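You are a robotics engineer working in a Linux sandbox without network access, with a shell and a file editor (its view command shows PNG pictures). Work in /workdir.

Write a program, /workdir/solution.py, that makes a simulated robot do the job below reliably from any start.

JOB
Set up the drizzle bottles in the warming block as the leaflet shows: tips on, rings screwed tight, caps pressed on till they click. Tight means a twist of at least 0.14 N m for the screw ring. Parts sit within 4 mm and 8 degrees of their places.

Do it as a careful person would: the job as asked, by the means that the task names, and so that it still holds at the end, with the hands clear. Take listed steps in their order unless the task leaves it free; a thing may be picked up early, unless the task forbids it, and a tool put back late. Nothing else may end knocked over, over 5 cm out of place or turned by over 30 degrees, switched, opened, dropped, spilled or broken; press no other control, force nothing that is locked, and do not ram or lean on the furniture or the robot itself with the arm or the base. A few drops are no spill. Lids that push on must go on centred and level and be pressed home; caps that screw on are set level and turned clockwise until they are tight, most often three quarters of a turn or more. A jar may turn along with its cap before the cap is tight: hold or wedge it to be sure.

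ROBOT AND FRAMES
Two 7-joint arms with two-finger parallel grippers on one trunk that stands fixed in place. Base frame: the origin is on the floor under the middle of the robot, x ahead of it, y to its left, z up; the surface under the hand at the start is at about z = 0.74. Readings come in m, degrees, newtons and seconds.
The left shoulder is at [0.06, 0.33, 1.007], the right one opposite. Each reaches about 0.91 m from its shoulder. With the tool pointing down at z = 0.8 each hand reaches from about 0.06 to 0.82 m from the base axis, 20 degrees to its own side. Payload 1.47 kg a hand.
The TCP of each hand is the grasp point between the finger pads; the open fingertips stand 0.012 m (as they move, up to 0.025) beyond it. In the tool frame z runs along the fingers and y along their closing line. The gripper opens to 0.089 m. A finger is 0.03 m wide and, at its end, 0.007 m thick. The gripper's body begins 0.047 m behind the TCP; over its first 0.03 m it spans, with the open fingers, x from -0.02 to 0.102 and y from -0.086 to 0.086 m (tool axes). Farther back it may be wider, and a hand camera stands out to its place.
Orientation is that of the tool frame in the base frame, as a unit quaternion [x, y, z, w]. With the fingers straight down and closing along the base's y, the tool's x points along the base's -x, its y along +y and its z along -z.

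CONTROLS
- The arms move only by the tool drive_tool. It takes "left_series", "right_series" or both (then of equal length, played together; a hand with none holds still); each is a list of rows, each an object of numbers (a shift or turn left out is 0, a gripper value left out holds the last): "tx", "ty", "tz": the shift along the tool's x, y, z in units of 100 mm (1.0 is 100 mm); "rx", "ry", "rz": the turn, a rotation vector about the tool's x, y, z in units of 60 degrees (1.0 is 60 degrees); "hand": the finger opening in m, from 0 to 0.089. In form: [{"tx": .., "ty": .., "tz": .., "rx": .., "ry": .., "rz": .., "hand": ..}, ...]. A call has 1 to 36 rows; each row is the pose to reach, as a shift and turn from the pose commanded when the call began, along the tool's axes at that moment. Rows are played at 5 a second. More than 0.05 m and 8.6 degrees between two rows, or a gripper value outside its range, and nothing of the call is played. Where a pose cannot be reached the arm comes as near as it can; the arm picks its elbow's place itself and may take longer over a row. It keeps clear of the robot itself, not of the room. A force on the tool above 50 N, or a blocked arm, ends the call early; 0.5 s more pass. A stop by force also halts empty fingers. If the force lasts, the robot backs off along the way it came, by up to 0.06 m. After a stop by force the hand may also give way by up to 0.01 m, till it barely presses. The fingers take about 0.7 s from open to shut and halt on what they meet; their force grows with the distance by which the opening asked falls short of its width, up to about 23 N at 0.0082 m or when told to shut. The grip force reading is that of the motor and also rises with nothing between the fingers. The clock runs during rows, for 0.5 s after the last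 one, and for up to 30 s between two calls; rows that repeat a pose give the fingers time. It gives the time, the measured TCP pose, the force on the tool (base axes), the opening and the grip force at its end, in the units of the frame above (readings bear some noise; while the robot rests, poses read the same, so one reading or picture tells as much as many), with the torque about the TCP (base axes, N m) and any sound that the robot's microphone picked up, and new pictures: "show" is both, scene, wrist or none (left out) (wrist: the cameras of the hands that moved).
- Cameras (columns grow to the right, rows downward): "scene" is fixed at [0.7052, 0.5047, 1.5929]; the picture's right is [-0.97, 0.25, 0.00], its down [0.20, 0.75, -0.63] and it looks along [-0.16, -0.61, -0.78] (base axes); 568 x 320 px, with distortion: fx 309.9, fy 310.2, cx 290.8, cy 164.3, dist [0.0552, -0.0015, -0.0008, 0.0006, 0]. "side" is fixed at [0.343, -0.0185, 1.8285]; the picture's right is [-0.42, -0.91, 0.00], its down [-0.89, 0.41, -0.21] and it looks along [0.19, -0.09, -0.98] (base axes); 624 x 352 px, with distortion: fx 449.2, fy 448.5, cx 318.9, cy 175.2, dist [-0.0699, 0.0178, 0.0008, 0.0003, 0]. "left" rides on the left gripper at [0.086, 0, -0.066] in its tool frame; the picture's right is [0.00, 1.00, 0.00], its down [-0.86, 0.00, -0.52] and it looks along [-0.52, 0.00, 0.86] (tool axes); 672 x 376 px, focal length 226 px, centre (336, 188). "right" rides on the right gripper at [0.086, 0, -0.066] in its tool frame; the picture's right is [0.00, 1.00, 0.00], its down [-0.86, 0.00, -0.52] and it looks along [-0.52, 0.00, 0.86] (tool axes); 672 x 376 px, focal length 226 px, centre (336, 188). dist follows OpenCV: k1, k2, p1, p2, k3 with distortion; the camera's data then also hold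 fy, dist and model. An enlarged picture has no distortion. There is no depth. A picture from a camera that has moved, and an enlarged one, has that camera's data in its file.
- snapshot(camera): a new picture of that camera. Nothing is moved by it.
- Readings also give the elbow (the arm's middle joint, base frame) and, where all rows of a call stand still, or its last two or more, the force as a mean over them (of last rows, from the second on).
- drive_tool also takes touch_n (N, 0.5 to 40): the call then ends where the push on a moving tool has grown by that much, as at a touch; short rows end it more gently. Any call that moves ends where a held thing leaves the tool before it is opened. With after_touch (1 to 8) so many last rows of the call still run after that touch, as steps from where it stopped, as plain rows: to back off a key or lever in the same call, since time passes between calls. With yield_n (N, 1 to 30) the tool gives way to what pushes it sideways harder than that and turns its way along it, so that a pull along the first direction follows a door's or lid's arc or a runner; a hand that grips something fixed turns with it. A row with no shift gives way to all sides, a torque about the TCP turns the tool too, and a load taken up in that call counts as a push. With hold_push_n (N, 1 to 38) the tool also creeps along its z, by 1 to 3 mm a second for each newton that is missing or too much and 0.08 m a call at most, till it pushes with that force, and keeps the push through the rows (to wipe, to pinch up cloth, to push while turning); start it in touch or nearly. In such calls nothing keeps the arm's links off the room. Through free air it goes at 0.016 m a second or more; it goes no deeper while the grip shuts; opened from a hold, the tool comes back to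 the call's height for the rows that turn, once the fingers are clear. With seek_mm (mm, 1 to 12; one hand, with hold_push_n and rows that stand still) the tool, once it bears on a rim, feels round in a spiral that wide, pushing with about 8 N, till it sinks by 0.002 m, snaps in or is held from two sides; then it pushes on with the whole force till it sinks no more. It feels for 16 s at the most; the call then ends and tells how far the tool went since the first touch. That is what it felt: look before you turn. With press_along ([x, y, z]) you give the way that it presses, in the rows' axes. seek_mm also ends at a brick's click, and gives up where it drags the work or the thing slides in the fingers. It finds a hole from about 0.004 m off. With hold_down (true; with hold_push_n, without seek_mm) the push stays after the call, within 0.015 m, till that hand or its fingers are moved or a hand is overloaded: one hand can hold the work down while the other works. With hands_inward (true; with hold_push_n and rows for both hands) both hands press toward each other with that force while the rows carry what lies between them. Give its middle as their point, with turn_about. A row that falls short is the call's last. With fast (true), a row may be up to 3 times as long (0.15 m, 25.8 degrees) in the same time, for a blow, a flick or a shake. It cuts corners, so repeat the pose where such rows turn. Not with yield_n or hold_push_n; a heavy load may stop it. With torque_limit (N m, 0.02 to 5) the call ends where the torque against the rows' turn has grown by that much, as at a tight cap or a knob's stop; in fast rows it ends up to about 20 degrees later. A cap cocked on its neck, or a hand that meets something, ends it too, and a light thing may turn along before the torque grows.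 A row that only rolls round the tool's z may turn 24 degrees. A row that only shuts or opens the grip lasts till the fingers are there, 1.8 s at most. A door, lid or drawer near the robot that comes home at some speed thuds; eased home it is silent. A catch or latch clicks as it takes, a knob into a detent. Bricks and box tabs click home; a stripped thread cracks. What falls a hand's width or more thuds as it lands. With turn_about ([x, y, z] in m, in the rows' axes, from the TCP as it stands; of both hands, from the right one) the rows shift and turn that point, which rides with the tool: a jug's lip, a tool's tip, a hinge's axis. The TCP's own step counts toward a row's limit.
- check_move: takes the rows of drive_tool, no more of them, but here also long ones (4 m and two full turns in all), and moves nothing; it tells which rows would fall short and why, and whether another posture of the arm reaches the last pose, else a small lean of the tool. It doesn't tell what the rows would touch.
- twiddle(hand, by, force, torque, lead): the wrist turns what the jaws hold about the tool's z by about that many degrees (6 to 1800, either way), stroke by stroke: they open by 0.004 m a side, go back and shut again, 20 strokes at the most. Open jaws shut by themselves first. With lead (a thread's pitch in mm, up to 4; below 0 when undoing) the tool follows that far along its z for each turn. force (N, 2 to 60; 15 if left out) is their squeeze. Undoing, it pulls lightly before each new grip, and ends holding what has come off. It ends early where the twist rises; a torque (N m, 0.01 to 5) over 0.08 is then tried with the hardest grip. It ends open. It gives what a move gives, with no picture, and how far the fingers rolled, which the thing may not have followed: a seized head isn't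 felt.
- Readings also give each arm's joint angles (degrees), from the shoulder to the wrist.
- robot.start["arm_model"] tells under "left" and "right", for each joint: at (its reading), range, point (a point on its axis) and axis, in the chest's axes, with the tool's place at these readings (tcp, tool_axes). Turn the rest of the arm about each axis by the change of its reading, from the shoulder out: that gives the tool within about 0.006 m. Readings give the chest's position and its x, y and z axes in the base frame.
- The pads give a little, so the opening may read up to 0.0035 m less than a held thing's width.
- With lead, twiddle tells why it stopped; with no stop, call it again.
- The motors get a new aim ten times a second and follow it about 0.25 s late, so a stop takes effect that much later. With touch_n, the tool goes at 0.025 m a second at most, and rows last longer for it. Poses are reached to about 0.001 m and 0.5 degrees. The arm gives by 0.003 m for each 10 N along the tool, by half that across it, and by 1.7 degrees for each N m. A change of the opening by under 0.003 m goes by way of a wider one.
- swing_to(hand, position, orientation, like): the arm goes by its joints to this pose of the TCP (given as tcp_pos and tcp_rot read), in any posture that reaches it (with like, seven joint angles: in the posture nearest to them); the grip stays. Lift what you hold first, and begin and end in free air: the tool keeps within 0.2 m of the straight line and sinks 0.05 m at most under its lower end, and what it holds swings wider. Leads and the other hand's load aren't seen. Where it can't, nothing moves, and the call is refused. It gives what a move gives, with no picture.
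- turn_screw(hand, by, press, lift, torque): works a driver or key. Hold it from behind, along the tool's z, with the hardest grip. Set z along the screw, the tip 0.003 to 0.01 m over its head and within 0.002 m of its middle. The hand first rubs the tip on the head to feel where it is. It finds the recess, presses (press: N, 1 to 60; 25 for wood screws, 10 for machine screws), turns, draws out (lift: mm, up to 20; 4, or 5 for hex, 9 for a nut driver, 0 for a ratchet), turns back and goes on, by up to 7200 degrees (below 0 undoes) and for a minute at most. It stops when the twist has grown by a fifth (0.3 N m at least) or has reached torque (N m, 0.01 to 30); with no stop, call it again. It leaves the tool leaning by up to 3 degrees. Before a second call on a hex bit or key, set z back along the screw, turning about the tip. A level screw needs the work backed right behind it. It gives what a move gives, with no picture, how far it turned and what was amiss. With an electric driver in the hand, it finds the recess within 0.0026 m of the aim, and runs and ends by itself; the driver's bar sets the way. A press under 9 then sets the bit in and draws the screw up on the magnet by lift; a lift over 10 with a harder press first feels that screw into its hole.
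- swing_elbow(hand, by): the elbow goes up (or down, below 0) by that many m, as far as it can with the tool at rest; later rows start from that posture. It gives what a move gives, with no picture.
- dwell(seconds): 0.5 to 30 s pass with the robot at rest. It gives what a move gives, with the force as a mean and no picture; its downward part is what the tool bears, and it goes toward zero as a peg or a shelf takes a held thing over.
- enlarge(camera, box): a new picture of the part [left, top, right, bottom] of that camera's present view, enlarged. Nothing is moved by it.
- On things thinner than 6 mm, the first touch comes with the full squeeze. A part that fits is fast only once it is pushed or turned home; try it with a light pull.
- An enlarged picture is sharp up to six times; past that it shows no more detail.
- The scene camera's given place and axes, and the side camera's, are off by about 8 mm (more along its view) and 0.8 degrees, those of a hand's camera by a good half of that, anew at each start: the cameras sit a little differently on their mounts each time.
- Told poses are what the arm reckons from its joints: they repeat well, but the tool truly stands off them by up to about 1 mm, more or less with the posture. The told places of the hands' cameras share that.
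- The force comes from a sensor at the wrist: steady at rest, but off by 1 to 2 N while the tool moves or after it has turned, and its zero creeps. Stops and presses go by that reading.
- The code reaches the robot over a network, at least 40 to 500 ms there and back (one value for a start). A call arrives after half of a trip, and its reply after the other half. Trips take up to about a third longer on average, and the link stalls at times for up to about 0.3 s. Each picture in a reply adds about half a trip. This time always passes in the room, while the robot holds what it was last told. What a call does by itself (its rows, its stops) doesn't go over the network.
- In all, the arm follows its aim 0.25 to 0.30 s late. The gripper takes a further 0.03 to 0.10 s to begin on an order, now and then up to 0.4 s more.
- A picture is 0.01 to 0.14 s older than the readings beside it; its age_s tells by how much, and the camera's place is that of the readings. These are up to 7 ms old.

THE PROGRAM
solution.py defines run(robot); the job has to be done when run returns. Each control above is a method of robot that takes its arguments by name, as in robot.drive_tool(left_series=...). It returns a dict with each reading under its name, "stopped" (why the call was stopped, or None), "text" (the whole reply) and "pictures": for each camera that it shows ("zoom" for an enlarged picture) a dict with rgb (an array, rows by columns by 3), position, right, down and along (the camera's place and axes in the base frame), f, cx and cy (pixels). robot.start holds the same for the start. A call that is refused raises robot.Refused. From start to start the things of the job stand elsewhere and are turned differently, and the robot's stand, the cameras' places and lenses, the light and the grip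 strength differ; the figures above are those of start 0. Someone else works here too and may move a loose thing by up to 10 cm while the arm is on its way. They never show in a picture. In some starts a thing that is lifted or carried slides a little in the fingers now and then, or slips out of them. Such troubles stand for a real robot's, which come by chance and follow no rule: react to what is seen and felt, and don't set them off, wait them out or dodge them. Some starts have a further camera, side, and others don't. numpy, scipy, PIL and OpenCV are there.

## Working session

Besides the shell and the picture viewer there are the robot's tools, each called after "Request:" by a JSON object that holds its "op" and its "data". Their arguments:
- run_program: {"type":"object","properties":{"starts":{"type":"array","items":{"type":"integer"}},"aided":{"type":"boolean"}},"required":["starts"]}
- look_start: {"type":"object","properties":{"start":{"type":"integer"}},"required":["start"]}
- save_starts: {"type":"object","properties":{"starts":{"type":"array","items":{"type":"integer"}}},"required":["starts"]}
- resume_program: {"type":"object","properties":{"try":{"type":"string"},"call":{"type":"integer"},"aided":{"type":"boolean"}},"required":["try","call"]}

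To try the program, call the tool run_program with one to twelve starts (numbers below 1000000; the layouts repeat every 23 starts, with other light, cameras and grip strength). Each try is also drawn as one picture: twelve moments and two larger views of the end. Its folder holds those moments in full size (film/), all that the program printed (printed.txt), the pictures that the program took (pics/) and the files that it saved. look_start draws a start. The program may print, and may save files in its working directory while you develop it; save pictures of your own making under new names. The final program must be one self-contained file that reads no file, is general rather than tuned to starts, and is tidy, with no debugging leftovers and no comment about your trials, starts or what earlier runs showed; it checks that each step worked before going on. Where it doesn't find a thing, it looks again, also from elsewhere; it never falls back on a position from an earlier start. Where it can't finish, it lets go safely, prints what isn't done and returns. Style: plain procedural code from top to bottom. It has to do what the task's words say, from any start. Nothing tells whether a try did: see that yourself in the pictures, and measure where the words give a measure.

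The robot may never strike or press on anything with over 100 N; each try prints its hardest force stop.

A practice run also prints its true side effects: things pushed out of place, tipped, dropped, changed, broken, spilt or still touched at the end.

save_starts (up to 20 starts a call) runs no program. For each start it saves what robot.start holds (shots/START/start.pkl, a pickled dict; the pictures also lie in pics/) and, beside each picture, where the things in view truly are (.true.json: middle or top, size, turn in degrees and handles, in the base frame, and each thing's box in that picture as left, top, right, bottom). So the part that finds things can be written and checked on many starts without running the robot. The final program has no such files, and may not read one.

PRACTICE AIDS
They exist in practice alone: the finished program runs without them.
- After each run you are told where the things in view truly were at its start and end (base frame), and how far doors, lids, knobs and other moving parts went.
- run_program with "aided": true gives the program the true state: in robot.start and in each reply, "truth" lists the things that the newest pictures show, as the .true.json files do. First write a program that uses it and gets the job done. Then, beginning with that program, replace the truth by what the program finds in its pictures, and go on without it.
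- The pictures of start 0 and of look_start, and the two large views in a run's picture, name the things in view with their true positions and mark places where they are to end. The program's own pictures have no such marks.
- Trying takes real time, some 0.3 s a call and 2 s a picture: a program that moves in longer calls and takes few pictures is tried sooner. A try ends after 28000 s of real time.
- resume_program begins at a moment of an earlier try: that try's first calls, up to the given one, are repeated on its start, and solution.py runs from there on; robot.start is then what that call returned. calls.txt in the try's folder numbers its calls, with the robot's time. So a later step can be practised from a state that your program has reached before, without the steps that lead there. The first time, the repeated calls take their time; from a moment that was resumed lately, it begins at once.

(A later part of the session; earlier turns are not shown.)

```bash
cd /workdir/dev; ls -la src; cat src/p25_find.py
```

```text
total 60
drwxr-xr-x 2 agent agent  4096 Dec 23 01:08 .
drwxr-xr-x 3 agent agent  4096 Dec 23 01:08 ..
-rw-r--r-- 1 agent agent  8904 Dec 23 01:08 p10_base.py
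-rw-r--r-- 1 agent agent 11679 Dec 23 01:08 p20_edges.py
-rw-r--r-- 1 agent agent  4260 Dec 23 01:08 p22_block.py
-rw-r--r-- 1 agent agent 11168 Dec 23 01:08 p25_find.py
-rw-r--r-- 1 agent agent  8072 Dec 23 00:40 p30_motion.py


# ---------------------------------------------------------------------------------------------
# Finding the loose parts
# ---------------------------------------------------------------------------------------------
LEAST_SHARE = {"bottle": 0.3, "tip": 0.22, "ring": 0.33, "cap": 0.28}


def resting_turns(kind):
    """The ways a part may stand, lie or lean, as rotations."""
    tilts = {"bottle": {0: range(0, 90, 15), 90: range(0, 360, 8)},
             "tip": {0: [0], 107: range(0, 360, 18)},
             "ring": {0: [0], 180: [0], 22: range(0, 360, 45), 40: range(0, 360, 40), 90: range(0, 360, 20)},
             "cap": {0: [0], 180: [0], 90: range(0, 360, 24)}}[kind]
    return np.array([turn(UP, yaw) @ turn([0, 1, 0], tilt) for tilt in tilts for yaw in tilts[tilt]])


def lowest(kind, pose):
    """The height of a part's lowest point."""
    upward = pose[..., 2, :3]
    if kind == "bottle":
        return (pose[..., 2, 3] + RADIUS[kind] * -np.abs(upward[..., :2]).sum(-1)
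                + np.minimum(0, BODY_HEIGHT * upward[..., 2]))
    radius, height = np.array(PROFILE[kind]).T
    return pose[..., 2, 3] + np.min(upward[..., 2:] * height - length(upward[..., :2])[..., None] * radius, -1)


def centre_of(part):
    return place(part["pose"], [UP * HEIGHT[part["kind"]] / 2])[0]


def anchor_of(kind):
    """The point of a part by which it is spotted."""
    return UP * (0.105 if kind == "bottle" else HEIGHT[kind] / 2)


def inside(box, points, margin=0.0):
    """Which points lie over or under a box."""
    return (np.abs(place(inverse(box[0]), points)[..., :2]) < np.asarray(box[1])[:2] + margin).all(-1)


def floors_near(spot, reach):
    """The heights of the surfaces within reach of a spot."""
    board = world["board"], BOARD_SIZE / 2
    there = [not inside(board, [spot], -reach)[0], inside(board, [spot], reach)[0], inside(block_box(), [spot])[0]]
    return np.array([TABLE_Z, TABLE_Z + BOARD_SIZE[2], TABLE_Z + BOARD_SIZE[2] + BLOCK_SIZE[2]])[there]


def edge_maps(view):
    """Coarse maps of how near an edge lies, for eight directions, and the size of their cells in pixels."""
    if "maps" not in view:
        camera = camera_of(view)
        cell = max(1, round(0.0011 * view["f"] * -camera[2, 2] / (camera[2, 3] - TABLE_Z)))
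        maps = []
        for angle in np.arange(8) * np.pi / 8:
            strength = edge_strength(view["tensor"], np.array([np.cos(angle), np.sin(angle)], np.float32))
            strength = cv2.dilate(strength / (2 + strength), np.ones((cell, cell), np.uint8))
            maps.append(cv2.GaussianBlur(strength[cell // 2::cell, cell // 2::cell], (0, 0), 0.9))
        view["maps"] = np.array(maps), cell
    return view["maps"]


def busy_spots(views, height, middle, half, boxes):
    """Places at a height where all views show edges that run several ways."""
    grid = np.stack(np.meshgrid(*(np.arange(m - h, m + h, 0.004) for m, h in zip(middle, half)), [height],
                                indexing="ij"), -1)[:, :, 0]
    total, count = np.zeros(grid.shape[:2]), np.zeros(grid.shape[:2])
    for view in views:
        if "busy" not in view:
            energy = view["tensor"][..., :1] + view["tensor"][..., 2:]
            mean = cv2.GaussianBlur(view["tensor"] * energy / (2 + energy ** 2), (0, 0), 5.0 * edge_maps(view)[1])
            view["busy"] = (mean[..., 0] + mean[..., 2]) / 2 - np.hypot((mean[..., 0] - mean[..., 2]) / 2, mean[..., 1])
        uv = project(view, grid)
        shown = in_picture(view, uv, 6) & ~hidden_in(view, grid.reshape(-1, 3), boxes).reshape(total.shape)
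        total += shown * np.log(np.maximum(sample(view["busy"], uv), 0) + 0.004)
        count += shown
    busy = np.exp(total / np.maximum(count, 1)) * (count > 0)
    peaks = (busy == cv2.dilate(busy, np.ones((5, 5), np.uint8))) & (busy > 0.03)
    return list(grid[peaks][np.argsort(-busy[peaks])[:45]])


def views_on(views, spot, boxes):
    """The three views that look most steeply down on a spot."""
    good = [view for view in views
            if in_picture(view, project(view, [spot]), 8)[0] and not hidden_in(view, spot[None], boxes)[0]]
    return sorted(good, key=lambda view: unit(spot - camera_of(view)[:3, 3])[2])[:3]


def fit_part(views, kind, pose, spread, widths, boxes, floor=None):
    """Fits a part's pose to the views; spread is for shift, tilt and spin. With floor it rests at that height."""
    middle = frame(at=UP * HEIGHT[kind] / 2)

    def pose_at(x):
        moved = shifted(pose @ middle @ nudge(x * [0, 0, 0, 1, 1, 1]) @ inverse(middle), x[..., :3])
        return moved if floor is None else shifted(moved, (floor + x[..., 2] - lowest(kind, moved))[..., None] * UP)

    spread = np.array(spread) * ([1] * 5 + [1 if kind == "bottle" else 0.01])
    x, share = fit_edges(views, outline_of({kind: 0.0}), lambda x, view: inverse(camera_of(view)) @ pose_at(x),
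                         spread, widths, boxes)
    return dict(kind=kind, pose=pose_at(x), share=share, floor=floor)


def best_of(fits):
    return max(fits, key=lambda part: part["share"], default=None)


def scan(views, kind, spot, reach, boxes):
    """Tries every resting pose of a kind of part around spot (for a bottle: its neck) and fits the best ones."""
    steps = np.arange(-reach, reach + 0.001, 0.002)
    grid = np.array(list(itertools.product(spot[0] + steps, spot[1] + steps, floors_near(spot, reach + 0.02))))
    anchor, outline, ranked = anchor_of(kind), outline_of({kind: 0.0}), []
    for rot in resting_turns(kind):
        rise = (rot @ anchor)[2] - lowest(kind, frame(rot))
        if np.abs(grid[:, 2] + rise - spot[2]).min() > 0.045:
            continue
        anchors = grid + UP * rise
        total, count = np.zeros(len(grid)), 0
        for view in views:
            to_camera = inverse(camera_of(view)) @ frame(rot, anchors.mean(0) - rot @ anchor)
            _, uv, normal, _ = visible_edges(view, outline, to_camera, boxes, 1.6)
            maps, cell = edge_maps(view)
            shift = project(view, anchors) - project(view, [anchors.mean(0)])
            u, v = np.moveaxis(((uv[:, None] + shift + 0.5) / cell).astype(int), -1, 0)
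            bins = np.round(np.arctan2(normal[:, 1], normal[:, 0]) * 8 / np.pi).astype(int) % 8
            total += maps[bins[:, None], v.clip(0, maps.shape[1] - 1), u.clip(0, maps.shape[2] - 1)].sum(0)
            count += len(uv)
        best = total.argmax()
        ranked.append((total[best] / (count + 10), frame(rot, anchors[best] - rot @ anchor), grid[best, 2]))
    ranked.sort(key=lambda entry: -entry[0])
    return [fit_part(views, kind, pose, [0.004, 0.004, 0.002, 8, 8, 8], [0.002, 0.0015, 0.001, 0.0005, 0.0003], boxes, floor)
            for worth, pose, floor in ranked[:4] if worth > 0.17]


def polish(views, fits, boxes):
    """The best of some fits after each has been shaken out of near misses and tried end for end."""
    dice, kind, better = np.random.default_rng(0), fits[0]["kind"], []
    flips = [frame()] + [frame(turn([0, 1, 0], 180), UP * HEIGHT[kind])] * (180 in REST_TILTS[kind])
    for part, flip in itertools.product(fits, flips):
        for _ in range(4):
            shaken = part["pose"] @ flip @ nudge(dice.normal(size=6) * [0.0007, 0.0007, 0.0007, 3, 3, 1])
            better.append(fit_part(views, kind, shaken, [0.003, 0.003, 0.002, 6, 6, 6],
                                   [0.0007, 0.0005, 0.0003, 0.0002], boxes, part["floor"]))
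    return best_of(fits + better)


def tilt_of(pose):
    return angle_between(pose[:3, 2], UP)


def squared_up(part):
    """A part's pose with its y level and, if it nearly stands or lies flat, doing so exactly."""
    kind, pose = part["kind"], part["pose"]
    tilt = tilt_of(pose)
    tilt = next((rest for rest in REST_TILTS[kind] if abs(rest - tilt) < 10), tilt)
    ahead = pose[:3, 0] if tilt in (0, 180) else pose[:3, 2]
    rot = turn(UP, np.degrees(np.arctan2(ahead[1], ahead[0]))) @ turn([0, 1, 0], tilt)
    return frame(rot, centre_of(part) - rot[:, 2] * HEIGHT[kind] / 2)


def colour_name(views, part, boxes):
    """What a part's colour says it is: a bottle's filling, else whether it's the colour of its kind."""
    kind, pose = part["kind"], part["pose"]
    out = apply(turn(UP, np.arange(0, 360, 90)), [1.0, 0.0, 0.0])

    def wall(radius, heights):
        points = np.vstack([out * radius + UP * z for z in heights])
        return colours_at(views, place(pose, points), np.tile(out, (len(heights), 1)) @ pose[:3, :3].T, boxes)

    def ends(radius):
        return np.vstack([colours_at(views, place(pose, out * radius + UP * z), way * pose[:3, 2], boxes)
                          for z, way in ((0.0, -1), (HEIGHT[kind], 1))])

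    if kind == "bottle":
        body, neck = wall(0.022, (0.015, 0.03, 0.045, 0.06, 0.072)), wall(0.0128, (0.1, 0.105, 0.11))
        if min(len(body), len(neck)) < 2:
            return "unknown"
        body, neck = np.median(body, 0), np.median(neck, 0)
        part["dbg"]=(body.sum() / neck.sum(),pinkness(body) - pinkness(neck))
        return "dark" if body.sum() < 0.55 * neck.sum() else "pink" if pinkness(body / neck) > 0.09 else "white"
    if kind == "tip":
        return "steel"
    colours = np.vstack([wall(RADIUS[kind], [HEIGHT[kind] / 2]), ends(RADIUS[kind] * (0.87 if kind == "ring" else 0.7))])
    if len(colours) < 2:
        return None
    if kind == "cap":
        red, green, blue = np.log(colours).T
        part["dbg"]=np.percentile(red - green - 0.5 * np.abs(green - blue), 70)
        return "red" if np.percentile(red - green - 0.5 * np.abs(green - blue), 70) > 0.3 else None
    light = np.percentile(colours, 75, axis=0)
    part["dbg"]=(light.min(),light.min()/light.max())
    return "white" if light.min() > 80 and light.min() > 0.68 * light.max() else None


def collides(part, other):
    """Whether two parts would have to overlap."""
    return clearance(part["pose"], part_balls(part["kind"]) * [1, 1, 1, 0.45], part_boxes(other)) < 0


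def find_parts(views, kinds, known):
    """The parts of these kinds that the views show on the table, apart from the known ones."""
    far, aside = world["board"][0, 3] + BOARD_SIZE[0] / 2 + 0.02, world["board"][1, 3]
    middle, half, found = [(far + 0.26) / 2, aside], [(far - 0.26) / 2, 0.6], []
    for kind in kinds:
        boxes = [block_box()] + [box for part in known + found for box in part_boxes(part)]
        fits = []
        for height in (0.022, 0.12) if kind == "bottle" else (0.022, 0.078):
            for spot in busy_spots(views, TABLE_Z + height, middle, half, boxes):
                best = views_on(views, spot, boxes)
                fits += [best_of(scan(best, kind, spot, 0.012, boxes))] if best else []
        for part in sorted(filter(None, fits), key=lambda part: -part["share"]):
            if part["share"] > LEAST_SHARE[kind] and not any(collides(part, other) for other in known + found):
                part.update(pose=squared_up(part), colour=colour_name(views, part, [block_box()]), well=None)
                if part["colour"] and sum(other["kind"] == kind for other in known + found) < 3:
                    found.append(part)
    return found
```

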